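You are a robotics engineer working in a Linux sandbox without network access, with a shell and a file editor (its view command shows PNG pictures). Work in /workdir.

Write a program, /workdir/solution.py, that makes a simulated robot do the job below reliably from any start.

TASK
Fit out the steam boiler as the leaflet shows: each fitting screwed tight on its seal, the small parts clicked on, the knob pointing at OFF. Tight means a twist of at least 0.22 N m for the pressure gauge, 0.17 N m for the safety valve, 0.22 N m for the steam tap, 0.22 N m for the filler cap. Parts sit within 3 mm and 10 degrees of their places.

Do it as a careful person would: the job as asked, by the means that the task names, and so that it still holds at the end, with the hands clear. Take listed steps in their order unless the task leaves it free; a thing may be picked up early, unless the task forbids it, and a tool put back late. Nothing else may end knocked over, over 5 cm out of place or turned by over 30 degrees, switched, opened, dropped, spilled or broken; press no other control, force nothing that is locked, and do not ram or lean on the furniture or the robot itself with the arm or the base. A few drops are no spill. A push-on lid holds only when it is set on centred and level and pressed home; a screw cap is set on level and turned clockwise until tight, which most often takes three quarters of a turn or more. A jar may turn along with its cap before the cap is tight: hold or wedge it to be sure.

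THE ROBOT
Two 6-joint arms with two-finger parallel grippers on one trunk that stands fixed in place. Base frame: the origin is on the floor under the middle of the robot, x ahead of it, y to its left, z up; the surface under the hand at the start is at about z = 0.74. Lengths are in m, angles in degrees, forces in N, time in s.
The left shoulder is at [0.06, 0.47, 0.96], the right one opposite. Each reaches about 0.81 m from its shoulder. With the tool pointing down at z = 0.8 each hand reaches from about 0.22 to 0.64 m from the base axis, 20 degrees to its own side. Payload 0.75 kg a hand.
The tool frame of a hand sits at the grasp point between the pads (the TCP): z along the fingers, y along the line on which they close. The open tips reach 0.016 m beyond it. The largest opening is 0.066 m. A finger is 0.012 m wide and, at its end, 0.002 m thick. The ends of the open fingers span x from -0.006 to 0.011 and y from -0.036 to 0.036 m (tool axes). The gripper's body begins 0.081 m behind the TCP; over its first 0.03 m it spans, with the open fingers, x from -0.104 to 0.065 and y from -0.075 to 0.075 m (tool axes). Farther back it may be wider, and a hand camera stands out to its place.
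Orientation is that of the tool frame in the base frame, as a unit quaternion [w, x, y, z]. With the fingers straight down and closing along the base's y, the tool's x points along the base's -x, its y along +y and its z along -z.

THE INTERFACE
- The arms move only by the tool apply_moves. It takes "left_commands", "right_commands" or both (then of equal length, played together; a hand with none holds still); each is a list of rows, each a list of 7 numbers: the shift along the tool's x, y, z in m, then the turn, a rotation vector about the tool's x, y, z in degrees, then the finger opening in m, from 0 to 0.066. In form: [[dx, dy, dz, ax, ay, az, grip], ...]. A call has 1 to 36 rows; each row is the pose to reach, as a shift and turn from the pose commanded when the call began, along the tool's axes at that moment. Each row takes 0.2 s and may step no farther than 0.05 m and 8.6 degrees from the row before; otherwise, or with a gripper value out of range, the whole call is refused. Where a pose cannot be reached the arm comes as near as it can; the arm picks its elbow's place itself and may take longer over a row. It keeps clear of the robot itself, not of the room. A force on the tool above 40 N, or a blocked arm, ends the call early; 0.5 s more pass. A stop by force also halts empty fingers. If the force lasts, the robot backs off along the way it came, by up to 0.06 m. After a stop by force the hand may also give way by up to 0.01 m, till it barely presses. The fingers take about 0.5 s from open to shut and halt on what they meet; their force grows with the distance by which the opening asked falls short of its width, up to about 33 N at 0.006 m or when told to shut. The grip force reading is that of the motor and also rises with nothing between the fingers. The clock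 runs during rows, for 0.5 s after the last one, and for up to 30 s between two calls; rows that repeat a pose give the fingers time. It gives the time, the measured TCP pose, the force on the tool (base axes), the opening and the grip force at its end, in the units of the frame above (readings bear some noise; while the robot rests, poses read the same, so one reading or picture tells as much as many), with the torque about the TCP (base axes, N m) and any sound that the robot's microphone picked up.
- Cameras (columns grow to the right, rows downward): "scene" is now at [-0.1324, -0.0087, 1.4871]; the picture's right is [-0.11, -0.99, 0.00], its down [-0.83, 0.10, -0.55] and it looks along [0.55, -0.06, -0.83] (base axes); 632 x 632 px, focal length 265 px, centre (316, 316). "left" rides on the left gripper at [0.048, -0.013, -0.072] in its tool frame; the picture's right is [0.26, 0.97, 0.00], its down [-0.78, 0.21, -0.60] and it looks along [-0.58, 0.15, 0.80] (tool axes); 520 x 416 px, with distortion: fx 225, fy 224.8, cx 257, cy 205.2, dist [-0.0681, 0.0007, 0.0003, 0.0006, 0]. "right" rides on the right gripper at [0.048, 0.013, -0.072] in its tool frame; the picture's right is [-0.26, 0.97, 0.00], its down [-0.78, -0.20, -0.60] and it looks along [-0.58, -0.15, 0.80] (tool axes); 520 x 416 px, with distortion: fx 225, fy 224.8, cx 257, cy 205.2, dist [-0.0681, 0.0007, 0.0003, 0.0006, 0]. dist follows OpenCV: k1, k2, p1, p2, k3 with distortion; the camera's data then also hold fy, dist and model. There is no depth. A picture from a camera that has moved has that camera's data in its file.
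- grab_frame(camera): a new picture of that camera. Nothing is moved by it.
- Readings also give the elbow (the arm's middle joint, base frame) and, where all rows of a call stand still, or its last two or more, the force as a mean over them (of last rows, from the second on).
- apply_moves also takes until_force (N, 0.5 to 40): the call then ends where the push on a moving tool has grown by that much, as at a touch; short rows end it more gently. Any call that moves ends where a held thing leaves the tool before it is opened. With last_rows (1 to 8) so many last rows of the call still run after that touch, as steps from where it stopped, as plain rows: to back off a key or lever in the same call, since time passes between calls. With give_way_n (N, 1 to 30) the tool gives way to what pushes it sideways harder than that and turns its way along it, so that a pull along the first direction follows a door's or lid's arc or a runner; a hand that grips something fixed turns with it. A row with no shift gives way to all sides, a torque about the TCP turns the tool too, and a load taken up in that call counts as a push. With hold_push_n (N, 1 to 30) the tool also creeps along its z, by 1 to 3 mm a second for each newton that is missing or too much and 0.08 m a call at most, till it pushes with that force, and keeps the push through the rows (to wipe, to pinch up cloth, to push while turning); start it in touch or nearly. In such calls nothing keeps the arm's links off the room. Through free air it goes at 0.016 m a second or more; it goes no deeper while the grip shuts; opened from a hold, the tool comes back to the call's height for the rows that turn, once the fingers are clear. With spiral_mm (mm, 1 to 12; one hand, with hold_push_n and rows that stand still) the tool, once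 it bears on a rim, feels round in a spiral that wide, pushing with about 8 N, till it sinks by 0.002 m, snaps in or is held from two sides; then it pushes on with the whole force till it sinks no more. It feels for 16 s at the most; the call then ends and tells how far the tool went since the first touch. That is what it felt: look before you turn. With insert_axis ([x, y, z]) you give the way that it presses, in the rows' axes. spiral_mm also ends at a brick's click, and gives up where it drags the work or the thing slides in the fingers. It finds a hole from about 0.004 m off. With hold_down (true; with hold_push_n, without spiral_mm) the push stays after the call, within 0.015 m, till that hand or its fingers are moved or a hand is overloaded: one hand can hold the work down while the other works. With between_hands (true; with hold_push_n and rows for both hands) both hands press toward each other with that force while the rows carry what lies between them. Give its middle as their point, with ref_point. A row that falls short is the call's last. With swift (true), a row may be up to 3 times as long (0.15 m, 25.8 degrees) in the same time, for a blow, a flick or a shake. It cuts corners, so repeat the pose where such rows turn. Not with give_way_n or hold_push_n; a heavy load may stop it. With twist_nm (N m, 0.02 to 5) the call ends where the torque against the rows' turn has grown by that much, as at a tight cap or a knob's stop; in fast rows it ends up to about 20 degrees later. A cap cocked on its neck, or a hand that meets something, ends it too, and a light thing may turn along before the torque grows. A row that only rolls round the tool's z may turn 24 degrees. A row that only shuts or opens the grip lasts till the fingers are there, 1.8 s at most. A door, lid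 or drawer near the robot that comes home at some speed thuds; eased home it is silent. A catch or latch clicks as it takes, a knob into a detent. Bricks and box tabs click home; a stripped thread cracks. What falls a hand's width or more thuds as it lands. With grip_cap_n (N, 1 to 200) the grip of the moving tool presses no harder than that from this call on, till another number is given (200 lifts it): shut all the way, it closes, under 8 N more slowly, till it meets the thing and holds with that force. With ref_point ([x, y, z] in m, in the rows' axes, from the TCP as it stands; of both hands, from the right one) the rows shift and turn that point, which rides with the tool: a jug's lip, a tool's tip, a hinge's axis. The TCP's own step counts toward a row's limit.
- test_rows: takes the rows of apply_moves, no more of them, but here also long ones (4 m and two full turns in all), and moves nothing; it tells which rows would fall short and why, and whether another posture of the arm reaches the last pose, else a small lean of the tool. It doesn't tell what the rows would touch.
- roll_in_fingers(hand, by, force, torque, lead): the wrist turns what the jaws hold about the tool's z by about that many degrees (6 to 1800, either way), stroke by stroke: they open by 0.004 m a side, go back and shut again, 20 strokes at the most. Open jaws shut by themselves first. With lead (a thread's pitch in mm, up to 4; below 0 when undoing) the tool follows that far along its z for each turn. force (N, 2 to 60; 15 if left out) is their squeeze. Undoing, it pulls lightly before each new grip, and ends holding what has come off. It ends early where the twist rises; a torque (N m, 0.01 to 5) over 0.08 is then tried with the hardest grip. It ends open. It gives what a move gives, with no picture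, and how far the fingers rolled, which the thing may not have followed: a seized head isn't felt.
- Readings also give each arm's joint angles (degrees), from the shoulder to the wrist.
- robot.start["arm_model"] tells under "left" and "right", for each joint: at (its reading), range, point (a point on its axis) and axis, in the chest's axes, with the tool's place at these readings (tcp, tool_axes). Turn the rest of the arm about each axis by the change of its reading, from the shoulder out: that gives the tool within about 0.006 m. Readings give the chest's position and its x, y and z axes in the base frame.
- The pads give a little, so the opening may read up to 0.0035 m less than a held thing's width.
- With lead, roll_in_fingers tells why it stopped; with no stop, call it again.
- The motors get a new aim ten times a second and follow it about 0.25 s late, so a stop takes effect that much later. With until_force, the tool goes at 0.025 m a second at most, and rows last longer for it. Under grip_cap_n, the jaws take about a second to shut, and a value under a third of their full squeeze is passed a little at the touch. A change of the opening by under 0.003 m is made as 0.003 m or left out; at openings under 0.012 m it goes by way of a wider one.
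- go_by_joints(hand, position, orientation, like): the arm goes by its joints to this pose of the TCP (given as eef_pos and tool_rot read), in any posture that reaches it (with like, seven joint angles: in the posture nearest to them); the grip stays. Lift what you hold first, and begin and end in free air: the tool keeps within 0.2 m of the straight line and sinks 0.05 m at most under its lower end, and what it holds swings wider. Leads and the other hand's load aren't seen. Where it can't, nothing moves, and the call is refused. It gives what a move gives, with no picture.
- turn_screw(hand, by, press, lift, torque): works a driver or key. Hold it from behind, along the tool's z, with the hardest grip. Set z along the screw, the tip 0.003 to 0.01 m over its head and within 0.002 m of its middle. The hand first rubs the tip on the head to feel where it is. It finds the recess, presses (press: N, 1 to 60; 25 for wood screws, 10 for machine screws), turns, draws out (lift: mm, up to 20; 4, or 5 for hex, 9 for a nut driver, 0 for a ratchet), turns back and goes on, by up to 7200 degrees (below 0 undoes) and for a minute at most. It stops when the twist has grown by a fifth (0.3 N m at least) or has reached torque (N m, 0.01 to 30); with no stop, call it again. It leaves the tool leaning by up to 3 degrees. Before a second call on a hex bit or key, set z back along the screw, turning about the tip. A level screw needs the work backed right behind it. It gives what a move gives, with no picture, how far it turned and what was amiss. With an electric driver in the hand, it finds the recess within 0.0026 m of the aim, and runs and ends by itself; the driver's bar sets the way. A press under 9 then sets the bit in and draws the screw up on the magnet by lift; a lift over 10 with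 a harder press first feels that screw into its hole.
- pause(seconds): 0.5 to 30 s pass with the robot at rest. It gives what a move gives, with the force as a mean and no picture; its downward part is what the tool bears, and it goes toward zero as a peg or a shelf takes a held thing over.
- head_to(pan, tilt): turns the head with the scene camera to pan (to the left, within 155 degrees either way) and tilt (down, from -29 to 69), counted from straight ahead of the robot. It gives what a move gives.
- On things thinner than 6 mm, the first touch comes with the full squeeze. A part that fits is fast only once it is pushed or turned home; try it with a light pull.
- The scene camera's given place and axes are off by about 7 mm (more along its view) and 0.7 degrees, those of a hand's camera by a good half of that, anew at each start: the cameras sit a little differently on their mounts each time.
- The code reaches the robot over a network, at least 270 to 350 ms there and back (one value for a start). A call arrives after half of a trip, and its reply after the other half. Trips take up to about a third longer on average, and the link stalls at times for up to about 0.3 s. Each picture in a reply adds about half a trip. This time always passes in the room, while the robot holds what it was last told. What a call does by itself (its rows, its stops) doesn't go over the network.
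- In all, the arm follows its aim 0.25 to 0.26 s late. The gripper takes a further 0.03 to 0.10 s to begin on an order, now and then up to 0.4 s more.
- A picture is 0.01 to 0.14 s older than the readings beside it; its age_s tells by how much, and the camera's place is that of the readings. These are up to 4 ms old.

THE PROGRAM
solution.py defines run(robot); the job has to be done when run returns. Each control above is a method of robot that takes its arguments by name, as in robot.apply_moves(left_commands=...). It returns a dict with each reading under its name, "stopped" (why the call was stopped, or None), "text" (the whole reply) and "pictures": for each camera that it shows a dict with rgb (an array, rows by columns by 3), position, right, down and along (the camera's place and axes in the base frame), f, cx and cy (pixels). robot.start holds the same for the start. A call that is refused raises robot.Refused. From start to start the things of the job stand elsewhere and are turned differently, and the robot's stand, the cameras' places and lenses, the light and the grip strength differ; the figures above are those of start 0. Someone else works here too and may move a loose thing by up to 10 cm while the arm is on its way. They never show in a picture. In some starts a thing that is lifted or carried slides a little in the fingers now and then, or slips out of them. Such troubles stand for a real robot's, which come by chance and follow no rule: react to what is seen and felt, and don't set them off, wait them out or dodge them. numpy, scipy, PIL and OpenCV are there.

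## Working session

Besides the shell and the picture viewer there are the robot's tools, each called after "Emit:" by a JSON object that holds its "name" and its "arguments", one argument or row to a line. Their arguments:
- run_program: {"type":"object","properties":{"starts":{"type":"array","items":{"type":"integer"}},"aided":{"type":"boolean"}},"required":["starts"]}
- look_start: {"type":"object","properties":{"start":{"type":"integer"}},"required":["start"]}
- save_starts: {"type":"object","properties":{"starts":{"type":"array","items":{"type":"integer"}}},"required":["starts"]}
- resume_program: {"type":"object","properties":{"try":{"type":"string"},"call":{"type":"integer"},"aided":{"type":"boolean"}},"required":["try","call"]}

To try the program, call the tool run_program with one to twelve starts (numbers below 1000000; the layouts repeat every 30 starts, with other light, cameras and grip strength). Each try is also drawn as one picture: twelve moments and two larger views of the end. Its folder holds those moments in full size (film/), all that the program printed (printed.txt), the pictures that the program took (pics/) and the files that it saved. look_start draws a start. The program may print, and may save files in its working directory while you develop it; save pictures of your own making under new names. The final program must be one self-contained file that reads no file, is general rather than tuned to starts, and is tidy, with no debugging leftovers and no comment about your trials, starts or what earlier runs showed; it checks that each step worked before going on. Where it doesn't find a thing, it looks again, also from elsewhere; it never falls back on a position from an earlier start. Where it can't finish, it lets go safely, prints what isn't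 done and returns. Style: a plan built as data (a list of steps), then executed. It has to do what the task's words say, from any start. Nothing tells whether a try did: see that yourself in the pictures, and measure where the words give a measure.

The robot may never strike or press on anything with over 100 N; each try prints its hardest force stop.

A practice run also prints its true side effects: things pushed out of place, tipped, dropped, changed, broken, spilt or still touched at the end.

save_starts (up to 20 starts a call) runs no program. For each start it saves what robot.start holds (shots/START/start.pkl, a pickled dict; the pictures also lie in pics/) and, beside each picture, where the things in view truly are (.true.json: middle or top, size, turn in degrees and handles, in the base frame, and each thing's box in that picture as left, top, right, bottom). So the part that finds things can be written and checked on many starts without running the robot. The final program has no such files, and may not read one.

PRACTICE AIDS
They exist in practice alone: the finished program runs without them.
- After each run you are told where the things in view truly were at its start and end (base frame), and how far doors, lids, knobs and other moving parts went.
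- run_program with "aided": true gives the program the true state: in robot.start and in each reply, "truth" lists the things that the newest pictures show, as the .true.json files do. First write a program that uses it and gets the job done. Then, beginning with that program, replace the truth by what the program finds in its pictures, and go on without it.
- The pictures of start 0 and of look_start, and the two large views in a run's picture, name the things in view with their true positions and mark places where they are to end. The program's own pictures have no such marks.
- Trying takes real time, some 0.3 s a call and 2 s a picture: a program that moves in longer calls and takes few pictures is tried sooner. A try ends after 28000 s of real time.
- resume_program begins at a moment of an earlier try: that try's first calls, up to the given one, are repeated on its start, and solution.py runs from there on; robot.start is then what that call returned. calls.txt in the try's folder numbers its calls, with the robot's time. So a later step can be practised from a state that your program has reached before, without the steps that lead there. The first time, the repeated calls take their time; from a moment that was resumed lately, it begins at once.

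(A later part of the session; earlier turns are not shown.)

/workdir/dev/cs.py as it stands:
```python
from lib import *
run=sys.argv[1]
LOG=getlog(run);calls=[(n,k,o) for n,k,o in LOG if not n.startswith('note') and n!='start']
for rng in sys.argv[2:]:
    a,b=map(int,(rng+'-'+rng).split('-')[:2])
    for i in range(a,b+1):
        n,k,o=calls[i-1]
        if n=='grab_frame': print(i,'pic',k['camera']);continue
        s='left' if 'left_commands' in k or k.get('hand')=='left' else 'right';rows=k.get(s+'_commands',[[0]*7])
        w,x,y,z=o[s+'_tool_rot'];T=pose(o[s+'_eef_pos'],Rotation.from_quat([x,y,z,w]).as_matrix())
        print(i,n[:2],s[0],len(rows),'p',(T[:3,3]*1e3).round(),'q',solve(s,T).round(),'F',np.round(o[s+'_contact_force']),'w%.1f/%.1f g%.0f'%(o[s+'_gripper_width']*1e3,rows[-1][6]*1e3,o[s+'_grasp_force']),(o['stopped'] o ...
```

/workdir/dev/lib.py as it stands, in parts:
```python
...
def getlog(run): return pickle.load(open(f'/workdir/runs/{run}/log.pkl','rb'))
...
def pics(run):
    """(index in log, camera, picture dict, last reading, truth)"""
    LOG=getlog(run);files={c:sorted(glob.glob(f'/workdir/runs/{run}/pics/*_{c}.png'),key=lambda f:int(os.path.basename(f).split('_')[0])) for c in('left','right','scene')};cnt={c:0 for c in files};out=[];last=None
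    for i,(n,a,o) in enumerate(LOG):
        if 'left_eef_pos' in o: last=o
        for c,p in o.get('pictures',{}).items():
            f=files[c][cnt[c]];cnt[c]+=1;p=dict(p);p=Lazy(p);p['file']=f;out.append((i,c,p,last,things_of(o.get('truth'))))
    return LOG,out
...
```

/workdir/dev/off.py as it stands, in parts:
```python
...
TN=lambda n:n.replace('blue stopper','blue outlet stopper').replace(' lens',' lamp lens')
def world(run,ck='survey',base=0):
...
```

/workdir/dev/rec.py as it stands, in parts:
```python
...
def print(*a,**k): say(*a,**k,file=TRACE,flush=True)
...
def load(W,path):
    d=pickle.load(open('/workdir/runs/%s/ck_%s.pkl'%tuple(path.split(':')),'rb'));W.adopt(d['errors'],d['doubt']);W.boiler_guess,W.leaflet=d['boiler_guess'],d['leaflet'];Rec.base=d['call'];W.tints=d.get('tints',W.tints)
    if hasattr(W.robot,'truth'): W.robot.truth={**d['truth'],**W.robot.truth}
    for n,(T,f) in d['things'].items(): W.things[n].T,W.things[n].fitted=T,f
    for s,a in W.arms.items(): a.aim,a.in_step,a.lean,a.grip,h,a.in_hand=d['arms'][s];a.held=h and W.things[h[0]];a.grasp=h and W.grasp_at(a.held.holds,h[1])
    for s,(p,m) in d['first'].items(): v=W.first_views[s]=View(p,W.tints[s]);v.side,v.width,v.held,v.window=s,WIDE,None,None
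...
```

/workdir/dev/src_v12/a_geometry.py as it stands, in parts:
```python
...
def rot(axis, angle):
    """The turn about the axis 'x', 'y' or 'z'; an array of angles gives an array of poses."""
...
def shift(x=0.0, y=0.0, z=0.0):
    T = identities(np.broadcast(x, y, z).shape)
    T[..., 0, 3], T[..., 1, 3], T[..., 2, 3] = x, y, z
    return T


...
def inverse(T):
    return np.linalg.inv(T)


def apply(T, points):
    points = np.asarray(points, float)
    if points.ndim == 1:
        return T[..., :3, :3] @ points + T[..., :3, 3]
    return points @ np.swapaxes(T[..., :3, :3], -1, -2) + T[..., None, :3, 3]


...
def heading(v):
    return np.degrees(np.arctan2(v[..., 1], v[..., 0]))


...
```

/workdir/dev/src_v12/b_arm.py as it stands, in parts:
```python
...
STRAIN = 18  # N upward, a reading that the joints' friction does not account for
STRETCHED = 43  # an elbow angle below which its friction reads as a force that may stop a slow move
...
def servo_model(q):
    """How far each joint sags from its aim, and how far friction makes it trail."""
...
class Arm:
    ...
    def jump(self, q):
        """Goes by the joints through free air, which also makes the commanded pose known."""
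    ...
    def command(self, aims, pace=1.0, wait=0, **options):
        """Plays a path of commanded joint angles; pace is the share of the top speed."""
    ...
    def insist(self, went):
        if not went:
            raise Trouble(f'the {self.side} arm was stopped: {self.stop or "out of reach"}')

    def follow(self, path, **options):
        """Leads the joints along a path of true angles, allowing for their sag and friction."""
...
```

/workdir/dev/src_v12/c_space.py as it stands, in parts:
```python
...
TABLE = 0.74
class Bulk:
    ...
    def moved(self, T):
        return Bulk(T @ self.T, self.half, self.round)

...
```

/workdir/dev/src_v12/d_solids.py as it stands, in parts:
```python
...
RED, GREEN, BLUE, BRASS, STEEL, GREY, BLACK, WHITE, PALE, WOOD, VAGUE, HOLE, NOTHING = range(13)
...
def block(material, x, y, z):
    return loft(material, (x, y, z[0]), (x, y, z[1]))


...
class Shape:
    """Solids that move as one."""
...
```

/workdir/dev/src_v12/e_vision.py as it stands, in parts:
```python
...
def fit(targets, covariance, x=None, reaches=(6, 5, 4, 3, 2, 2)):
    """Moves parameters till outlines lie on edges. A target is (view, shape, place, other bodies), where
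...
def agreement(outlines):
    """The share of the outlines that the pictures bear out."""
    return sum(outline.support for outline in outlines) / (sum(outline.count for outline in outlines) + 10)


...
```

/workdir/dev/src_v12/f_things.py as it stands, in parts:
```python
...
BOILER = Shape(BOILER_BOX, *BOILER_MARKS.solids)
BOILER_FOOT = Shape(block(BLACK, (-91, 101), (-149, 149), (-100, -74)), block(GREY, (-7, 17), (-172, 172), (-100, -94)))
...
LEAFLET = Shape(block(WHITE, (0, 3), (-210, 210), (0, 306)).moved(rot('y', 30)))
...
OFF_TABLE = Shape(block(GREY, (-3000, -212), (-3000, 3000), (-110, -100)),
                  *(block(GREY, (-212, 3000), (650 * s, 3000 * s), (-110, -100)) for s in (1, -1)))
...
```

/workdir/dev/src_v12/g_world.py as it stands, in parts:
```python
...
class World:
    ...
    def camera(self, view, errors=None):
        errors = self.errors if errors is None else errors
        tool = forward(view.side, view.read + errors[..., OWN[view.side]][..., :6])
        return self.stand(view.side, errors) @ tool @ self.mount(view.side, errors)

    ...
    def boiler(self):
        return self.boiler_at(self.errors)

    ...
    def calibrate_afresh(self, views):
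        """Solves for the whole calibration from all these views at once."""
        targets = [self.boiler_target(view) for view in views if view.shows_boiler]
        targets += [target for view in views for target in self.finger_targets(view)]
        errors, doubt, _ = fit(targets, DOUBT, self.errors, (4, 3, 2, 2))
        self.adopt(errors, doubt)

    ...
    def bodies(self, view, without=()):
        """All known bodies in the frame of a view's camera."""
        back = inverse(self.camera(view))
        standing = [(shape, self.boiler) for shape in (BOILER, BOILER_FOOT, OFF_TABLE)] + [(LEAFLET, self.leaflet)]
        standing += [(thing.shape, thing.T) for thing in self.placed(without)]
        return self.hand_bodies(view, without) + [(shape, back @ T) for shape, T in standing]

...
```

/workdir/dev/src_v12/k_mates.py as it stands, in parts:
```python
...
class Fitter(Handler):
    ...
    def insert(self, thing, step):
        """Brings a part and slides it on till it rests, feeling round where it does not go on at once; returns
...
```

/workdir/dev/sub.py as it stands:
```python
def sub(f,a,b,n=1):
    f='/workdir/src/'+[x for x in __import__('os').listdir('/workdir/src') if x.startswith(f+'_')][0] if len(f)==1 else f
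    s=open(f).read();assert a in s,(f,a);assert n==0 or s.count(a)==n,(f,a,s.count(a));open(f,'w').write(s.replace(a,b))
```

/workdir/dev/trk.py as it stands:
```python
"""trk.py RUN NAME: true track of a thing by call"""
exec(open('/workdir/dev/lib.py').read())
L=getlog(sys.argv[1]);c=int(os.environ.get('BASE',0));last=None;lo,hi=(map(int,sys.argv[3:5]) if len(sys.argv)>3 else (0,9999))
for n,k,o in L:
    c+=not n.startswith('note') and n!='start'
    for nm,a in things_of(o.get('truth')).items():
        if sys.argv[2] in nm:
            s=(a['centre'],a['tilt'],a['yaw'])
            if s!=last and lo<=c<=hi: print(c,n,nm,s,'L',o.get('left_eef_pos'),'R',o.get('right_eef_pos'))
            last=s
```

```bash
cd /workdir/dev; python3 trk.py 089_start78 'pressure gauge' 70 92 | cut -c1-130; python3 cs.py 089_start78 72-90 | cut -c1-110; python3 trk.py 089_start64 'pressure gauge' 278 296 | cut -c1-130;python3 cs.py 089_start64 278-296 | cut -c1-110
```

```text
76 apply_moves pressure gauge ([0.646, -0.15, 0.763], 0, 100.0) L [0.3066, 0.4162, 1.0624] R [0.6326, -0.1294, 0.7901]
77 apply_moves pressure gauge ([0.646, -0.154, 0.763], 1, 101.0) L [0.3066, 0.4162, 1.0624] R [0.6326, -0.1331, 0.7917]
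78 apply_moves pressure gauge ([0.649, -0.158, 0.762], 0, 100.0) L [0.3066, 0.4162, 1.0624] R [0.6351, -0.1381, 0.792]
79 apply_moves pressure gauge ([0.65, -0.162, 0.763], 3, 99.0) L [0.3066, 0.4162, 1.0624] R [0.6382, -0.1433, 0.7951]
80 apply_moves pressure gauge ([0.651, -0.168, 0.763], 2, 98.0) L [0.3066, 0.4162, 1.0624] R [0.6414, -0.1487, 0.7948]
81 apply_moves pressure gauge ([0.652, -0.171, 0.762], 0, 98.0) L [0.3066, 0.4162, 1.0624] R [0.6415, -0.1514, 0.7938]
82 apply_moves pressure gauge ([0.652, -0.173, 0.763], 0, 98.0) L [0.3066, 0.4162, 1.0624] R [0.6419, -0.1526, 0.7937]
83 apply_moves pressure gauge ([0.652, -0.173, 0.762], 0, 98.0) L [0.3066, 0.4162, 1.0624] R [0.6419, -0.1527, 0.7937]
84 apply_moves pressure gauge ([0.652, -0.173, 0.763], 0, 99.0) L [0.3066, 0.4162, 1.0624] R [0.6416, -0.1524, 0.7932]
85 apply_moves pressure gauge ([0.651, -0.17, 0.764], 8, 99.0) L [0.3066, 0.4162, 1.0624] R [0.6402, -0.1474, 0.7907]
86 apply_moves pressure gauge ([0.644, -0.167, 0.76], 63, 102.0) L [0.3066, 0.4163, 1.0623] R [0.6371, -0.1501, 0.7949]
88 apply_moves pressure gauge ([0.644, -0.188, 0.76], 63, 102.0) L [0.3066, 0.4163, 1.0623] R [0.6374, -0.1447, 0.8019]
89 apply_moves pressure gauge ([0.644, -0.19, 0.76], 63, 103.0) L [0.3066, 0.4163, 1.0623] R [0.6335, -0.15, 0.8216]
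72 ap r 2 p [ 633. -121.  796.] q [  30.   69.   28.    6.   63. -150.] F [-28. -16.   4.] w0.0/0.0 g24 
73 ap r 2 p [ 633. -122.  792.] q [  30.   69.   26.    6.   64. -150.] F [-27. -17.   3.] w0.0/0.0 g24 
74 ap r 2 p [ 633. -123.  786.] q [  30.   69.   29.    6.   61. -151.] F [13.  8.  5.] w0.0/0.0 g25 
75 ap r 3 p [ 633. -126.  796.] q [  29.   68.   29.    6.   63. -151.] F [17.  9. -6.] w0.0/0.0 g24 
76 ap r 2 p [ 633. -129.  790.] q [  29.   67.   31.    6.   61. -151.] F [32. 18.  2.] w0.0/0.0 g24 
77 ap r 2 p [ 633. -133.  792.] q [  29.   68.   30.    6.   63. -150.] F [-27. -13.   0.] w0.0/0.0 g24 
78 ap r 2 p [ 635. -138.  792.] q [  28.   68.   30.    6.   63. -151.] F [-20. -10.   1.] w0.0/0.0 g24 
79 ap r 2 p [ 638. -143.  795.] q [  28.   68.   29.    6.   65. -150.] F [-29. -14.   2.] w0.0/0.0 g24 
80 ap r 2 p [ 641. -149.  795.] q [  27.   68.   28.    6.   65. -151.] F [-32. -16.   2.] w0.0/0.0 g24 
81 ap r 2 p [ 642. -151.  794.] q [  27.   68.   28.    6.   65. -151.] F [-31. -15.   2.] w0.0/0.0 g24 
82 ap r 2 p [ 642. -153.  794.] q [  27.   69.   27.    6.   66. -151.] F [-30. -13.   5.] w0.0/0.0 g24 
83 ap r 2 p [ 642. -153.  794.] q [  27.   69.   27.    6.   66. -151.] F [-25.  -9.   6.] w0.0/0.0 g24 
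84 ap r 2 p [ 642. -152.  793.] q [  27.   69.   27.    6.   66. -150.] F [-23. -10.   8.] w0.0/0.0 g25 
85 ap r 2 p [ 640. -147.  791.] q [  27.   69.   27.    6.   65. -151.] F [-11.  -5.   8.] w0.0/0.0 g24 
86 ap r 2 p [ 637. -150.  795.] q [  27.   67.   30.    6.   65. -151.] F [-12.  -6.   2.] w0.0/0.0 g0 in row 
87 ap r 1 p [ 637. -150.  795.] q [  27.   67.   30.    6.   65. -151.] F [-11.  -6.   2.] w0.0/0.0 g0 
88 ap r 2 p [ 637. -145.  802.] q [  28.   67.   30.    6.   64. -151.] F [15. 10.  4.] w65.6/66.0 g0 
89 ap r 12 p [ 634. -150.  822.] q [  27.   66.   27.    6.   70. -150.] F [-6. -2. -8.] w66.0/66.0 g0 
90 go r 1 p [ 634. -150.  822.] q [  27.   66.   28.    6.   69. -150.] F [18.  9.  0.] w66.0/0.0 g0 
285 apply_moves pressure gauge ([0.64, 0.07, 0.763], 0, 145.0) L [0.6169, 0.0512, 0.8525] R [0.3, -0.4228, 1.0632]
286 apply_moves pressure gauge ([0.644, 0.072, 0.764], 11, 145.0) L [0.623, 0.0549, 0.8559] R [0.3, -0.4228, 1.0632]
287 apply_moves pressure gauge ([0.672, 0.085, 0.766], 87, 116.0) L [0.6282, 0.0609, 0.8598] R [0.3, -0.4228, 1.0632]
288 apply_moves pressure gauge ([0.658, 0.078, 0.76], 63, 130.0) L [0.6303, 0.0634, 0.8541] R [0.3, -0.4228, 1.0632]
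278 ap l 2 p [608.  42. 872.] q [ -36.   61.   31.  -10.   57. -164.] F [-27.  20.  -2.] w27.4/0.0 g33 
279 ap l 2 p [608.  41. 869.] q [ -36.   62.   31.  -10.   57. -164.] F [-26.  18.  -1.] w27.4/0.0 g33 
280 ap l 2 p [609.  41. 869.] q [ -36.   61.   31.  -10.   56. -164.] F [ 7. -4.  4.] w27.4/0.0 g33 
281 ap l 2 p [608.  42. 864.] q [ -36.   62.   31.  -10.   57. -164.] F [-28.  20.  -1.] w27.4/0.0 g33 
282 ap l 2 p [608.  42. 854.] q [ -36.   63.   30.  -10.   56. -164.] F [14. -8.  0.] w27.4/0.0 g33 
283 ap l 2 p [611.  45. 856.] q [ -35.   63.   30.  -10.   56. -164.] F [-25.  16.  -2.] w27.4/0.0 g33 
284 ap l 2 p [614.  49. 853.] q [ -35.   63.   31.  -10.   56. -164.] F [-29.  20.  -1.] w27.4/0.0 g33 
285 ap l 2 p [617.  51. 852.] q [ -35.   63.   30.  -10.   56. -164.] F [-25.  16.   2.] w27.4/0.0 g33 
286 ap l 2 p [623.  55. 856.] q [ -34.   63.   30.  -10.   55. -164.] F [12. -9. -5.] w27.4/0.0 g33 
287 ap l 2 p [628.  61. 860.] q [ -33.   63.   29.  -10.   56. -164.] F [-9.  5. -7.] w27.4/0.0 g33 
288 ap l 2 p [630.  63. 854.] q [ -33.   63.   30.  -10.   55. -164.] F [ 5. -3.  5.] w27.4/0.0 g33 
289 ap l 2 p [632.  67. 852.] q [ -33.   63.   30.  -10.   55. -164.] F [ 6. -5.  4.] w27.4/0.0 g32 
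290 ap l 2 p [629.  65. 854.] q [ -33.   63.   30.  -10.   55. -164.] F [ 32. -20.  -4.] w27.4/0.0 g33 
291 ap l 2 p [626.  62. 851.] q [ -34.   63.   31.  -10.   55. -164.] F [-19.  12.  -2.] w27.4/0.0 g33 in row 
292 ap l 1 p [626.  62. 851.] q [ -34.   63.   31.  -10.   55. -164.] F [-17.  11.  -2.] w27.4/0.0 g33 
293 ap l 12 p [626.  62. 889.] q [ -34.   63.   24.   -9.   62. -165.] F [-26.  16.  -2.] w27.4/0.0 g33 
294 go l 1 p [624.  63. 880.] q [ -33.   64.   24.   -9.   62. -165.] F [ 24. -16.  -2.] w27.4/0.0 g33 
295 ap l 27 p [ 478.  293. 1036.] q [ -4.  13.  90. -50.  79.  60.] F [19. -2. -1.] w27.4/0.0 g33 
296 ap l 13 p [429. 319. 803.] q [  2.  33. 117. -71.  61. 146.] F [4. 1. 3.] w27.4/0.0 g32 
```

```bash
cd /workdir/dev; cat sub.py off.py cl.py mf.py pv.py; cat ../src/e_vision.py
```

```text
def sub(f,a,b,n=1):
    f='/workdir/src/'+[x for x in __import__('os').listdir('/workdir/src') if x.startswith(f+'_')][0] if len(f)==1 else f
    s=open(f).read();assert a in s,(f,a);assert n==0 or s.count(a)==n,(f,a,s.count(a));open(f,'w').write(s.replace(a,b))
"""offline world: W,V=world(run,ck); V(call) -> view"""
from lib import *
TN=lambda n:n.replace('blue stopper','blue outlet stopper').replace(' lens',' lamp lens')
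def world(run,ck='survey',base=0):
    L,P=pics(run);d=pickle.load(open('/workdir/runs/%s/ck_%s.pkl'%((run,ck) if ':' not in ck else tuple(ck.split(':'))),'rb'))
    class R: start=L[0][2]
    W=Fitter(R());W.adopt(d['errors'],d['doubt']);W.boiler_guess,W.leaflet=d['boiler_guess'],d['leaflet'];W.tints=d.get('tints',W.tints)
    for n,(T,f) in d['things'].items(): W.things[n].T,W.things[n].fitted=T,f
    for s,(p,m) in d['first'].items(): v=W.first_views[s]=View(p);v.side,v.width,v.held,v.window=s,WIDE,None,None
    W.cnt=np.cumsum([not n.startswith('note') and n!='start' for n,_,_ in L])+base;W.L,W.P=L,P
    def V(c):
        i,cam,p,last,tr=[p for p in P if W.cnt[p[0]]<=int(c) and p[1]!='scene'][-1];arm=W.arms[cam];arm.take_reading(last)
        v=View(p,W.tints[cam]);v.side,v.read,v.width,v.held,v.in_hand,v.window,v.truth,v.call=cam,arm.read,arm.width,None,None,None,tr,W.cnt[i];return v
    return W,V
def show(W,v,th,T,label='',size=250):
    o=Outline(v,th.shape,inverse(W.camera(v))@T,W.hand_bodies(v),2);h=size/2
    uv=v.project(apply(inverse(W.camera(v))@T,th.shape.corners));lo,hi=uv.min(0),uv.max(0);m=(lo+hi)/2;k=h/(max((hi-lo).max(),30)*.9)
    im=cv2.warpAffine(v.rgb[:,:,::-1].copy(),np.array([[k,0,h-k*m[0]],[0,k,h-k*m[1]]]),(size,size),flags=cv2.INTER_CUBIC)
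    if o.count:
        for q,g in zip(v.project(o.points),o.weight*(np.abs(o.offset)<.8)): cv2.circle(im,tuple(((q-m)*k+h).round().astype(int)),1,(255,255,0) if g>.25 else (255,0,255),-1)
    im=np.ascontiguousarray(im[::-1,::-1]);cv2.putText(im,label,(3,14),0,.5,(255,255,255),1);return im
def brief(th,T): return None if T is None else '%s t%.0f h%.0f'%((apply(T,th.shape.centre)*1e3).round(),tilt_of(T),heading(T[:3,2]))
"""cl.py RUN CK NAME call... -> claim replayed on these pictures"""
from off import *
W,V=world(*sys.argv[1:3],int(os.environ.get('BASE',0)));th=W.things[sys.argv[3]];th.T=None;views=[V(c) for c in sys.argv[4:]]
old=W.try_at
def t(thing,T,b,*p):
    r=old(thing,T,b,*p)
    if r[0]>float(os.environ.get('M',.15)): print(brief(th,T),'-> %.2f'%r[0],brief(th,r[1]))
    return r
W.try_at=t;B=[Backdrop(v,W.bodies(v)) for v in views]
for c in th.clues: print(c,(W.sightings(th,c,B)*1e3).round().tolist())
m,T=W.claim(th,B);print('best %.2f'%m,brief(th,T),[{k:v.truth[TN(th.name)][k] for k in('centre','tilt','yaw')} for v in views if TN(th.name) in v.truth][:1])
if T is not None: sheet([show(W,v,th,T,'c%d'%v.call) for v in views[:4]],min(4,len(views)),'/tmp/m.png')
"""R=run mf.py START:CALL ... -> the last fit at or before each call, drawn"""
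from off import *
ims=[];cache={}
for a in sys.argv[1:]:
    run,c=a.split(':')[:2];run=run if '_' in run else os.environ['R']+'_start'+run
    if run not in cache: cache={run:world(run,os.environ.get('CK','survey'),int(os.environ.get('BASE',0)))}
    W,V=cache[run];i,f=[(i,f) for i,(n,f,o) in enumerate(W.L) if n=='note:fit' and W.cnt[i]<=int(c)][-1]
    f=max([g for j,(n,g,o) in enumerate(W.L) if n=='note:fit' and W.cnt[j]==W.cnt[i] and g['name']==f['name']],key=lambda g:g['merit']);th=W.things[f['name']]
    W.adopt(f['errors'],W.doubt);v=V(W.cnt[i]);t=v.truth.get(TN(th.name),{})
    print(len(ims),a,'c%d'%W.cnt[i],f['kind'],th.name,'%.2f/%.2f'%(f['agree'],f['merit']),brief(th,f['T']),'|',t.get('centre'),t.get('tilt'))
    ims.append(show(W,v,th,f['T'],'%d %s %.2f'%(len(ims),f['kind'],f['merit'])))
sheet(ims,min(4,len(ims)),'/tmp/m.png')
"""pv.py RUN call... -> the hand pictures at these calls, upright, small"""
from lib import *
L,P=pics(sys.argv[1]);cnt=np.cumsum([not n.startswith('note') and n!='start' for n,_,_ in L])+int(os.environ.get('BASE',0));ims=[];k=float(os.environ.get('K',.7))
for c in sys.argv[2:]:
    i,cam,p,last,tr=[p for p in P if cnt[p[0]]<=int(c)][-1];im=np.ascontiguousarray(cv2.resize(View(p).rgb[::-1,::-1,::-1],None,fx=k,fy=k,interpolation=cv2.INTER_AREA))
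    cv2.putText(im,'c%d %s'%(cnt[i],cam),(3,14),0,.5,(255,255,255),1);ims.append(im)
sheet(ims,min(3,len(ims)),'/tmp/m.png')


# ---------------------------------------------------------------------------- fitting shapes to pictures

TONES = np.array([(1 / 3, 1 / 3, 1 / 3), (1, -1, 0), (0.5, 0.5, -1)])


def material_maps(rgb):
    """For each material, how much each pixel looks like it, from 0 to 255."""
    r, g, b = cv2.split(cv2.GaussianBlur(rgb.astype(np.float32) / 255, (0, 0), 0.7))
    high, low = np.maximum(np.maximum(r, g), b), np.minimum(np.minimum(r, g), b)
    scale = high + 0.06
    red = ramp((r - g - np.maximum(g - b, 0)) / scale, 0.18, 0.36)
    yellow = (g - b) / (g + 0.03)
    gleam = ramp(g / scale, 0.82, 0.88) * ramp(yellow, 0.08, 0.18) * ramp(r, 0.8, 0.95)
    brass = np.maximum(ramp(yellow, 0.41, 0.55) * (r > 0.9 * g) * (r < 2.2 * g), gleam)
    colourless = ramp((high - low + 0.5 * (r - b)) / scale, 0.42, 0.24)
    brown = ramp((r - b) / scale, 0.15, 0.3) * (1 - red) * (1 - brass) * (r > g)
    level = np.quantile(r[brown > 0.9], 0.5) if (brown > 0.9).any() else 0.5
    level = np.clip(level, 0.38, 0.62)
    grey = colourless * ramp(high, 0.13, 0.24)
    dark = np.maximum(ramp(high, 0.27, 0.17), ramp(high / cv2.blur(scale, (15, 15)), 0.72, 0.52))
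    black = np.maximum(colourless * ramp(high, 0.75, 0.45), 0.8 * dark * (1 - brass) * (1 - red))
    maps = {RED: red, GREEN: ramp((g - np.maximum(r, b)) / scale, 0.05, 0.22), BLUE: ramp((b - r) / scale, 0.25, 0.45),
            BRASS: brass, STEEL: grey, GREY: grey, BLACK: black,
            WHITE: colourless * ramp(low, 0.5, 0.72), PALE: colourless * ramp(low / level, 0.7, 0.95),
            WOOD: brown * ramp(r / level, 1.25, 1.5), VAGUE: 0 * r, HOLE: 0 * r, NOTHING: brown * (1 - black)}
    return np.array([(maps[material] * 255).astype(np.uint8) for material in range(NOTHING + 1)])


class View:
    """One picture and the lens that took it."""

    def __init__(self, picture, tint=1.0):
        self.raw = np.asarray(picture['rgb'])
        self.size = np.array(self.raw.shape[1::-1])
        self.focal = np.array([picture['f'], picture.get('fy', picture['f'])])
        self.middle = np.array([picture['cx'], picture['cy']])
        self.distortion = picture.get('dist', np.zeros(5))
        self.balance(tint)

    def balance(self, tint):
        """Takes out a colour cast, given as its ratio of red to blue."""
        self.rgb = np.clip(self.raw * tint ** np.array([-0.5, 0, 0.5]), 0, 255).astype(np.uint8, order='C')
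        self.maps = material_maps(self.rgb)

    def project(self, points):
        x, y = np.moveaxis(points[..., :2] / np.maximum(points[..., 2:], 1e-3), -1, 0)
        k1, k2, p1, p2 = self.distortion[:4]
        square = np.minimum(x * x + y * y, 3.6)
        radial = 1 + square * (k1 + k2 * square)
        return np.stack([x * radial + 2 * p1 * x * y + p2 * (square + 2 * x * x),
                         y * radial + 2 * p2 * x * y + p1 * (square + 2 * y * y)], -1) * self.focal + self.middle

    def rays(self, pixels):
        rays = np.c_[(pixels - self.middle) / self.focal, np.ones(len(pixels))]
        for _ in range(8):
            rays[:, :2] += (pixels - self.project(rays)) / self.focal
        return unit(rays)

    def contains(self, pixels, border=4):
        return ((pixels > border) & (pixels < self.size - 1 - border)).all(-1)

    def cells(self, pixels, cell=1):
        """Row and column indices of the cells that hold these pixels."""
        index = ((np.clip(pixels, 0, self.size - 1) + 0.5) / cell).astype(int)
        return index[..., 1], index[..., 0]

    def likeness(self, materials, pixels):
        return self.maps[(materials, *self.cells(pixels))] / 255


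class Backdrop:
    """What the known bodies hide in a view, and which colours they account for."""
    CELL = 4

    def __init__(self, view, bodies):
        columns, rows = -(-view.size // self.CELL)
        pixels = (np.mgrid[:rows, :columns][::-1].reshape(2, -1).T + 0.5) * self.CELL - 0.5
        distance, material = (a.reshape(rows, columns) for a in cast(bodies, view.rays(pixels)))
        self.view, self.distance = view, distance
        colourless = (STEEL, GREY, BLACK, WHITE, PALE)
        self.fresh = np.array([cv2.erode((~np.isin(material, colourless if kind in colourless else kind))
                                         .astype(np.float32), np.ones((3, 3))) for kind in range(NOTHING + 1)])
        self.fresh[PALE, material == WHITE] = 0.7  # a dial may stand in front of the leaflet

    def evidence(self, points, materials):
        """For points in the camera's frame: whether each would show, and whether its material shows there."""
        pixels = self.view.project(points)
        cells = self.view.cells(pixels, self.CELL)
        shows = self.view.contains(pixels) & (self.distance[cells] > norm(points, axis=-1) * 0.95 - 0.004)
        return shows * self.fresh[(materials, *cells)], self.view.likeness(materials, pixels)

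    def overlap(self, shape, poses):
        """How well the shape, at each pose, covers pixels of its own colours: 1 at best, 0 where unseen."""
        points, normals, materials = shape.skin
        points = apply(poses, points)
        facing = np.maximum(-(normals @ np.swapaxes(poses[:, :3, :3], 1, 2) * unit(points)).sum(-1), 0)
        shows, likeness = self.evidence(points, materials)
        return (facing * shows * (likeness - 0.35) / 0.65).sum(1) / (facing.sum(1) + 1e-9)


def search(score, covariance, seeds=None, rounds=8):
    """The parameters that score best near any of the seeds, bred from the best so far in ever smaller steps."""
    rng = np.random.default_rng(0)
    root = np.linalg.cholesky(covariance)
    seeds = np.zeros((1, len(root))) if seeds is None else seeds
    kept = np.c_[np.zeros(seeds.shape), seeds, score(seeds)]
    for i in range(rounds):
        young = np.resize(kept, (max(160, 3 * len(kept)), kept.shape[1]))
        z, seed = np.split(young[:, :-1], 2, axis=1)
        z += rng.normal(size=z.shape) * (rng.random(z.shape) < 0.6) * 1.2 * 0.7 ** i
        young[:, -1] = score(seed + z @ root.T) - 0.006 * (z ** 2).sum(1)
        kept = np.vstack([kept, young])
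        kept = kept[np.argsort(-kept[:, -1])[:max(4, 32 >> i // 2)]]
    z, seed = np.split(kept[0, :-1], 2)
    return seed + root @ z, kept[0, -1]


class Outline:
    """The open outline of a shape in a view, and the picture's edges that lie nearest to it."""

    def __init__(self, view, shape, T, others, reach):
        eye = -T[:3, 3] @ T[:3, :3]
        edges = [solid.outline(eye) for solid in shape.solids]
        inner = np.repeat([solid.material for solid in shape.solids], [len(edge[0]) for edge in edges])
        start, end, outward = (np.vstack(column) for column in zip(*edges))
        start, end, outward = apply(T, start), apply(T, end), outward @ T[:3, :3].T
        lengths = norm(np.cross(unit(start), unit(end)), axis=1) * view.focal[0]
        marks = np.arange(1.0, lengths.sum(), max(2.5, lengths.sum() / 700))
        i = np.searchsorted(np.cumsum(lengths), marks)
        points = end[i] + ((np.cumsum(lengths)[i] - marks) / lengths[i])[:, None] * (start - end)[i]
        framed = view.contains(view.project(points)) & (points[:, 2] > 0.55 * norm(points[:, :2], axis=1))
        points, i = points[framed], i[framed]
        side = unit(np.cross(points, (end - start)[i]))
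        side *= np.sign((side * outward[i]).sum(1) + 1e-12)[:, None] / view.focal[0]
        rays = np.vstack([unit(unit(points) + k * side) for k in (-1.5, 0.3, 1.5)])
        distance, material = (a.reshape(3, -1) for a in cast([(shape, T)] + others, rays))
        depth = norm(points, axis=1)
        alone = (material[1] == material[2]) | (material[1] == VAGUE)
        open_ = (material[0] == inner[i]) & (material[2] != inner[i]) & alone \
            & (distance[1] > depth - 0.0015) & (distance[2] > depth - 0.006)
        self.points, self.count = points[open_], open_.sum()
        if self.count:
            self.match(view, unit(end - start)[i][open_], side[open_], inner[i][open_], material[2][open_], reach)

    def match(self, view, tangent, side, inner, outer, reach):
        pixels = view.project(self.points)
        along = unit(view.project(self.points + 1e-4 * tangent) - pixels)
        across = along[:, ::-1] * [1, -1]
        across *= np.sign(((view.project(self.points + 0.02 * side) - pixels) * across).sum(1))[:, None]
        steps = np.arange(-reach - 2, reach + 2.01, 0.5)
        line = pixels[:, None] + steps[:, None] * across[:, None]
        tones = sum(cv2.remap(view.rgb, (line + k * along[:, None]).astype(np.float32), None, cv2.INTER_CUBIC,
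                              borderMode=cv2.BORDER_REPLICATE) / 765 for k in (-0.8, 0, 0.8)) @ TONES.T
        slope = norm(tones[:, 2:] - tones[:, :-2], axis=2)
        before, here, after = slope[:, 2:-4], slope[:, 3:-3], slope[:, 4:-2]
        fall = [maps[:, :-8] - maps[:, 8:] for maps in (view.likeness(m[:, None], line) for m in (inner, outer))]
        contrast = np.clip(np.maximum(fall[0], 0.5 * (fall[0] - fall[1])) + 0.5 * (inner == VAGUE)[:, None], 0, 1)
        merit = here / (here + 0.08) * (0.4 + 0.6 * contrast) * np.exp(-0.5 * (steps[4:-4] / (0.8 * reach)) ** 2)
        merit *= (here >= before) & (here > after)
        best = np.arange(self.count), merit.argmax(1)
        a, b, c = before[best], here[best], after[best]
        self.offset = steps[4:-4][best[1]] + 0.25 * np.clip((a - c) / (a - 2 * b + c - 1e-9), -2, 2)
        self.weight = (merit[best] > 0) * b ** 2 / (b ** 2 + 0.04 ** 2) * (0.4 + 0.6 * contrast[best])
        moves = [np.broadcast_to(axis, self.points.shape) for axis in np.eye(3)]
        moves += [np.radians(np.cross(axis, self.points)) for axis in np.eye(3)]
        self.rates = np.stack([((view.project(self.points + 1e-6 * move) - pixels) * across).sum(1) * 1e6
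                               for move in moves], 1)

    @property
    def support(self):
        """How many points of the outline lie on an edge of the right colours."""
        return (self.weight * np.exp(-(self.offset / 1.2) ** 2)).sum() if self.count else 0.0


VIEW_DOUBT = np.diag([0.15 * MM] * 3 + [0.07] * 3) ** 2


def fit(targets, covariance, x=None, reaches=(6, 5, 4, 3, 2, 2)):
    """Moves parameters till outlines lie on edges. A target is (view, shape, place, other bodies), where
    place(x) is the shape's pose in that view. Returns the parameters, their covariance and the outlines."""
    prior = np.linalg.inv(covariance)
    x = np.zeros(len(prior)) if x is None else x
    probe = np.sqrt(np.diag(covariance)) * 1e-3
    for reach in reaches:
        outlines, terms = [], []
        for view, shape, place, others in targets:
            poses = place(np.vstack([x, x + np.diag(probe)]))
            outlines.append(Outline(view, shape, poses[0], others, reach))
            if outlines[-1].count > 5:
                moves = poses[1:] @ inverse(poses[0])
                terms.append((outlines[-1], np.c_[moves[:, :3, 3], turn_of(moves[:, :3, :3])].T / probe))
        twists = [np.zeros(6) for _ in terms]
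        for width in (0.8, 0.5, 0.35, 0.3):
            information, pull, sums = prior.copy(), -prior @ x, []
            for (outline, chain), twist in zip(terms, twists):
                weight = outline.weight / (1 + ((outline.rates @ twist - outline.offset) / (width * reach)) ** 2) ** 2
                H, g = outline.rates.T @ (weight[:, None] * outline.rates), outline.rates.T @ (weight * outline.offset)
                soften = np.linalg.inv(np.eye(6) + H @ VIEW_DOUBT)
                sums.append((soften @ H, soften @ g))
                information += chain.T @ sums[-1][0] @ chain
                pull += chain.T @ sums[-1][1]
            step = np.linalg.solve(information, pull)
            twists = [chain @ step + VIEW_DOUBT @ (g - H @ chain @ step) for (_, chain), (H, g) in zip(terms, sums)]
        x = x + step
    return x, np.linalg.inv(information), outlines


def agreement(outlines):
    """The share of the outlines that the pictures bear out."""
    return sum(outline.support for outline in outlines) / (sum(outline.count for outline in outlines) + 10)


def vary(T, centre, x):
    """T turned about its own z by x[6], then nudged by x[:6] about a centre given in its own frame."""
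    return nudge(T, x[..., :6], apply(T, centre)) @ rot('z', x[..., 6])
```

```bash
cd /workdir/dev; python3 - <<'E'
from lib import *
L,P=pics('089_start72');cnt=np.cumsum([not n.startswith('note') and n!='start' for n,_,_ in L])
print([(int(cnt[p[0]]),p[1][0]) for p in P if cnt[p[0]]<222])
E
M=.25 python3 cl.py 089_start72 survey strainer $(python3 - <<'E'
from lib import *
L,P=pics('089_start72');cnt=np.cumsum([not n.startswith('note') and n!='start' for n,_,_ in L])
print(*[int(cnt[p[0]]) for p in P if 0<cnt[p[0]]<50 and p[1]!='scene'])
E
); cp /tmp/m.png /tmp/m1.png;  M=.25 python3 cl.py 089_start72 survey strainer 218; K=1 python3 pv.py 089_start72 218 52
```

```text
[(0, 's'), (0, 'r'), (0, 'l'), (1, 'l'), (2, 'r'), (5, 's'), (7, 'l'), (10, 'l'), (13, 'l'), (15, 'l'), (17, 'l'), (19, 'l'), (21, 'l'), (23, 'l'), (25, 'l'), (27, 'l'), (29, 'l'), (32, 'r'), (34, 'r'), (37, 'r'), (39, 'r'), (41, 'r'), (43, 'r'), (45, 'r'), (47, 'r'), (49, 'r'), (52, 'l'), (57, 'l'), (59, 'l'), (61, 'l'), (67, 'r'), (69, 'r'), (76, 'r'), (80, 'r'), (105, 'r'), (123, 'l'), (129, 'l'), (131, 'l'), (133, 'l'), (139, 'r'), (141, 'r'), (146, 'r'), (148, 'r'), (150, 'r'), (153, 'l'), (155, 'l'), (157, 'l'), (163, 'r'), (165, 'r'), (176, 'r'), (180, 'r'), (218, 'r')]
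4 [[667.0, 100.0], [723.0, -284.0], [699.0, -132.0], [703.0, -180.0]]
[667. 100. 759.] t0 h0 -> 0.47 [666.  96. 759.] t0 h-153
[ 723. -284.  759.] t0 h0 -> 0.32 [ 731. -285.  759.] t0 h-64
[ 699. -132.  759.] t0 h0 -> 0.31 [ 701. -136.  759.] t0 h138
[ 703. -180.  759.] t0 h0 -> 0.34 [ 712. -176.  759.] t0 h-114
[668. 100. 757.] t80 h0 -> 0.34 [665.  98. 757.] t81 h67
[ 724. -284.  757.] t80 h0 -> 0.31 [ 729. -288.  757.] t81 h-58
[ 704. -180.  757.] t80 h0 -> 0.27 [ 709. -185.  757.] t80 h-67
best 0.47 [666.  96. 759.] t0 h-153 [{'centre': [0.581, -0.01, 0.759], 'tilt': 0, 'yaw': -166.0}]
4 [[671.0, 88.0], [691.0, -44.0], [731.0, 156.0], [603.0, 16.0]]
[671.  88. 759.] t0 h0 -> 0.42 [673.  90. 759.] t0 h-119
[691. -44. 759.] t0 h0 -> 0.32 [697. -37. 759.] t0 h140
[672.  88. 757.] t80 h0 -> 0.38 [676.  87. 757.] t80 h-71
[692. -44. 757.] t80 h0 -> 0.37 [692. -42. 757.] t80 h-88
[732. 156. 757.] t80 h0 -> 0.29 [737. 149. 757.] t81 h-125
best 0.42 [673.  90. 759.] t0 h-119 [{'centre': [0.578, 0.04, 0.759], 'tilt': 0, 'yaw': -167.0}]
```

View /tmp/m.png

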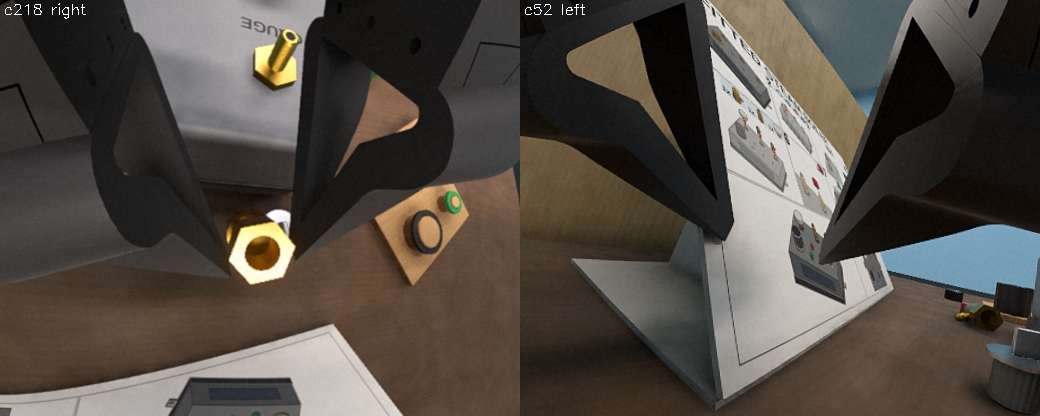

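```bash
cd /workdir/dev; cat > t100.py <<'E'
from off import *
import glob
for run in sys.argv[1:]:
    W,V=world(run);d=pickle.load(open('/workdir/runs/%s/ck_survey.pkl'%run,'rb'))
    t=[v for k,v in d['truth'].items() if 'leaflet' in k][0];b=[v for k,v in d['truth'].items() if 'boiler' in k][0]
    views=[V(int(W.cnt[p[0]])) for p in W.P if 0<W.cnt[p[0]]<=d['call'] and p[1]!='scene']
    def s(T): return '%s %.1f'%(((T[:3,3]-W.boiler[:3,3]*[1,1,0])*1e3).round(),heading(T[:3,0])-heading(W.boiler[:3,0]))
    print(run,'true',((np.array(t['centre'])-np.array(b['centre'])*[1,1,0])*1e3).round(),t['yaw'],t['size'],'est',s(W.leaflet),end=' ')
    t0=time.time();L=W.leaflet
    tg=[(v,LEAFLET,lambda x,back=inverse(W.camera(v)):back@shift(x[...,0],x[...,1])@L@rot('z',x[...,2]),[o for o in W.bodies(v,list(W.things.values())) if o[0] is not LEAFLET]) for v in views]
    x,_,o=fit(tg,np.diag([.015,.015,2])**2,reaches=(14,9,5,3,2))
    print('->',s(shift(*x[:2])@L@rot('z',x[2])),'%.2f %.1fs'%(agreement(o),time.time()-t0))
E
python3 t100.py 089_start{60,62,64,67,72,76,78,88}
```

```text
Traceback (most recent call last):
  File "/workdir/dev/t100.py", line 5, in <module>
    t=[v for k,v in d['truth'].items() if 'leaflet' in k][0];b=[v for k,v in d['truth'].items() if 'boiler' in k][0]
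                                                               ~~~~~~~~~~~~~~~~~~~~~~~~~~~~~~~~~~~~~~~~~~~~~~~~~~^^^
IndexError: list index out of range
```

```bash
cd /workdir/dev; python3 - <<'E'
import pickle
d=pickle.load(open('/workdir/runs/089_start72/ck_survey.pkl','rb'))
for k,v in d['truth'].items():
    if not any(s in k for s in('seal','lens','valve','tap','gauge','cap','knob','wheel','stopper','strainer')): print(k,v)
E
```

```text
fitting board {'name': 'fitting board', 'centre': [0.5, -0.405, 0.75], 'size': [0.16, 0.16, 0.02], 'yaw': -90.0, 'tilt': 0, 'foot_top_z': [0.74, 0.76]}
leaflet {'name': 'leaflet', 'centre': [0.783, -0.09, 0.873], 'size': [0.42, 0.193, 0.265], 'yaw': -81.0, 'tilt': 0, 'foot_top_z': [0.74, 1.005]}
```

```bash
cd /workdir/dev; cat > t100.py <<'E'
from off import *
import glob
for run in sys.argv[1:]:
    W,V=world(run);d=pickle.load(open('/workdir/runs/%s/ck_survey.pkl'%run,'rb'))
    t=d['truth']['leaflet'];off=np.median([apply(th.T,th.shape.centre)-d['truth'][TN(n)]['centre'] for n,th in W.things.items() if th.T is not None and TN(n) in d['truth']],0)
    TL=shift(*(off+t['centre'])[:2],TABLE)@rot('z',t['yaw']+90)@shift(-.0965)
    views=[V(int(W.cnt[p[0]])) for p in W.P if 0<W.cnt[p[0]]<=d['call'] and p[1]!='scene']
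    def s(T): T=inverse(TL)@T;return '%s %.1f'%((T[:3,3]*1e3).round(),heading(T[:3,0]))
    print(run,t['size'],'est',s(W.leaflet),end=' ')
    t0=time.time();L=W.leaflet
    tg=[(v,LEAFLET,lambda x,back=inverse(W.camera(v)):back@shift(x[...,0],x[...,1])@L@rot('z',x[...,2]),[o for o in W.bodies(v,list(W.things.values())) if o[0] is not LEAFLET]) for v in views]
    x,_,o=fit(tg,np.diag([.015,.015,2])**2,reaches=(14,9,5,3,2))
    print('->',s(shift(*x[:2])@L@rot('z',x[2])),'%.2f %.1fs'%(agreement(o),time.time()-t0))
E
python3 t100.py 089_start{60,62,64,67,72,76,78,88}
```

```text
089_start60 [0.42, 0.193, 0.265] est [60. 13.  0.] -1.7 -> [45.  3.  0.] -0.2 0.12 0.2s
089_start62 [0.42, 0.193, 0.265] est [12. -3.  0.] 0.6 -> [2. 1. 0.] 0.7 0.56 0.2s
089_start64 [0.42, 0.193, 0.265] est [  8. -12.   0.] 1.0 -> [3. 0. 0.] 0.2 0.52 0.3s
089_start67 [0.42, 0.193, 0.265] est [17. 19.  0.] -1.5 -> [ 2. -0.  0.] 0.0 0.55 0.2s
089_start72 [0.42, 0.193, 0.265] est [46.  7.  0.] -0.6 -> [2. 6. 0.] 0.7 0.50 0.2s
089_start76 [0.42, 0.193, 0.265] est [2. 1. 0.] 0.0 -> [ 1. -0.  0.] -0.1 0.52 0.2s
089_start78 [0.42, 0.193, 0.265] est [  5. -24.   0.] 0.4 -> [-0.  0.  0.] 1.4 0.60 0.2s
089_start88 [0.42, 0.193, 0.265] est [14.  6.  0.] -0.6 -> [2. 3. 0.] 1.0 0.60 0.2s
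```

```bash
cd /workdir/dev; cat > /tmp/e.py <<'E'
import sys;sys.path.insert(0,'/workdir/dev')
from sub import sub
sub('f',"""LEAFLET = Shape(block(WHITE, (0, 3), (-210, 210), (0, 306)).moved(rot('y', 30)))""",
"""LEAFLET = Shape(block(WHITE, (0, 3), (-210, 210), (0, 306)).moved(rot('y', 30)))
LEAFLET_FOOT = Shape(block(GREY, (4, 193), (-210, 210), (0, 3)))""")
sub('g',"""        standing = [(shape, self.boiler) for shape in (BOILER, BOILER_FOOT, OFF_TABLE)] + [(LEAFLET, self.leaflet)]
""","""        standing = [(shape, self.boiler) for shape in (BOILER, BOILER_FOOT, OFF_TABLE)]
        standing += [(shape, self.leaflet) for shape in (LEAFLET, LEAFLET_FOOT)]
""")
sub('g',"""        return score > 0.05
""","""        return score > 0.05

    def refit_leaflet(self, views):
        \"\"\"Places the leaflet by the hands' views, as the head's does not tell its distance well.\"\"\"
        def place(x):
            return self.leaflet @ shift(x[..., 0], x[..., 1]) @ rot('z', x[..., 2])

        targets = [(view, LEAFLET, lambda x, back=inverse(self.camera(view)): back @ place(x),
                    [body for body in self.bodies(view) if body[0] is not LEAFLET]) for view in views]
        fits = [fit(targets, np.diag([0.03, 0.02, 2]) ** 2, np.array([x, 0, 0]), (14, 9, 5, 3, 2))
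                for x in (0.02, 0, -0.02, -0.04, -0.06, -0.08)]
        self.leaflet = place(max(fits, key=lambda found: agreement(found[2]))[0])
""")
sub('h',"""        self.calibrate_afresh(views)
""","""        self.calibrate_afresh(views)
        self.refit_leaflet(views)
""")
sub('b',"""        self.aim, self.in_step, self.lean = aim, not self.stop, np.zeros(6)
""","""        self.aim = self.read - servo_model(self.q)[0] if self.stop else aim
        self.in_step, self.lean = not self.stop, np.zeros(6)
""")
sub('b',"""    @property
    def q(self):""","""    @property
    def misled(self):
        \"\"\"Whether the last stop may have been brought on by the joints' friction alone.\"\"\"
        return 'force' in self.stop and self.q[2] < STRETCHED and self.force[2] < STRAIN

    @property
    def q(self):""")
sub('b',"""        \"\"\"Follows a path through free air; a stretched arm that is stopped is got on by one short, quick move.\"\"\"
        if self.follow(path, pace=pace):
            return True
        if self.q[2] > STRETCHED or 'force' not in self.stop:
            return False
        path = path[min(np.abs(path - self.q).sum(1).argmin() + 8, len(path) - 1):]
        self.jump(path[0] + 0.85 * servo_model(path[0])[1] * np.sign(path[0] - self.q))
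        return self.in_step and self.follow(path, pace=pace)
""","""        \"\"\"Follows a path through free air, taking it up again where the friction of a stretched arm has stopped it.\"\"\"
        for _ in range(5):
            if self.follow(path, pace=pace):
                return True
            path = path[min(np.abs(path - self.q).sum(1).argmin() + 1, len(path) - 1):]
            if not self.misled and not ('force' in self.stop and path[-1, 2] < STRETCHED < self.q[2]):
                break
            self.lean = np.zeros(6)
        return False
""")
sub('b',"""        self.insist(self.command([aim], wait=1))
""","""        self.insist(self.command([aim], wait=1) or self.misled)
""")
E
python3 /tmp/e.py; python3 - <<'E'
from lib import *
LOG=getlog('089_start78');calls=[(n,k,o) for n,k,o in LOG if not n.startswith('note') and n!='start']
print(calls[170][2]['stopped']);print([l for l in calls[170][2]['text'].split('\n') if not l.startswith(('left','right_','chest','head'))]);print(len(calls[170][1]['right_commands']))
print([l for l in calls[85][2]['text'].split('\n') if not l.startswith(('left','right_','chest','head'))])
E
```

```text
stopped in row 11 (right hand): the force on the tool passed its limit at 40 N (the readings are from after the stop); the commanded pose is now the measured one
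['time: 377.9', "right joints allow a turn about the tool's z of: [240.0, -100.0]", 'stops so far: 3, the hardest at 40 N', 'stopped in row 11 (right hand): the force on the tool passed its limit at 40 N (the readings are from after the stop); the commanded pose is now the measured one']
11
['time: 215.8', "right joints allow a turn about the tool's z of: [320.0, -20.0]", 'stops so far: 1, the hardest at 40 N', 'stopped in row 2 (right hand): the force on the tool passed its limit at 40 N (the readings are from after the stop); the commanded pose is now the measured one']
```

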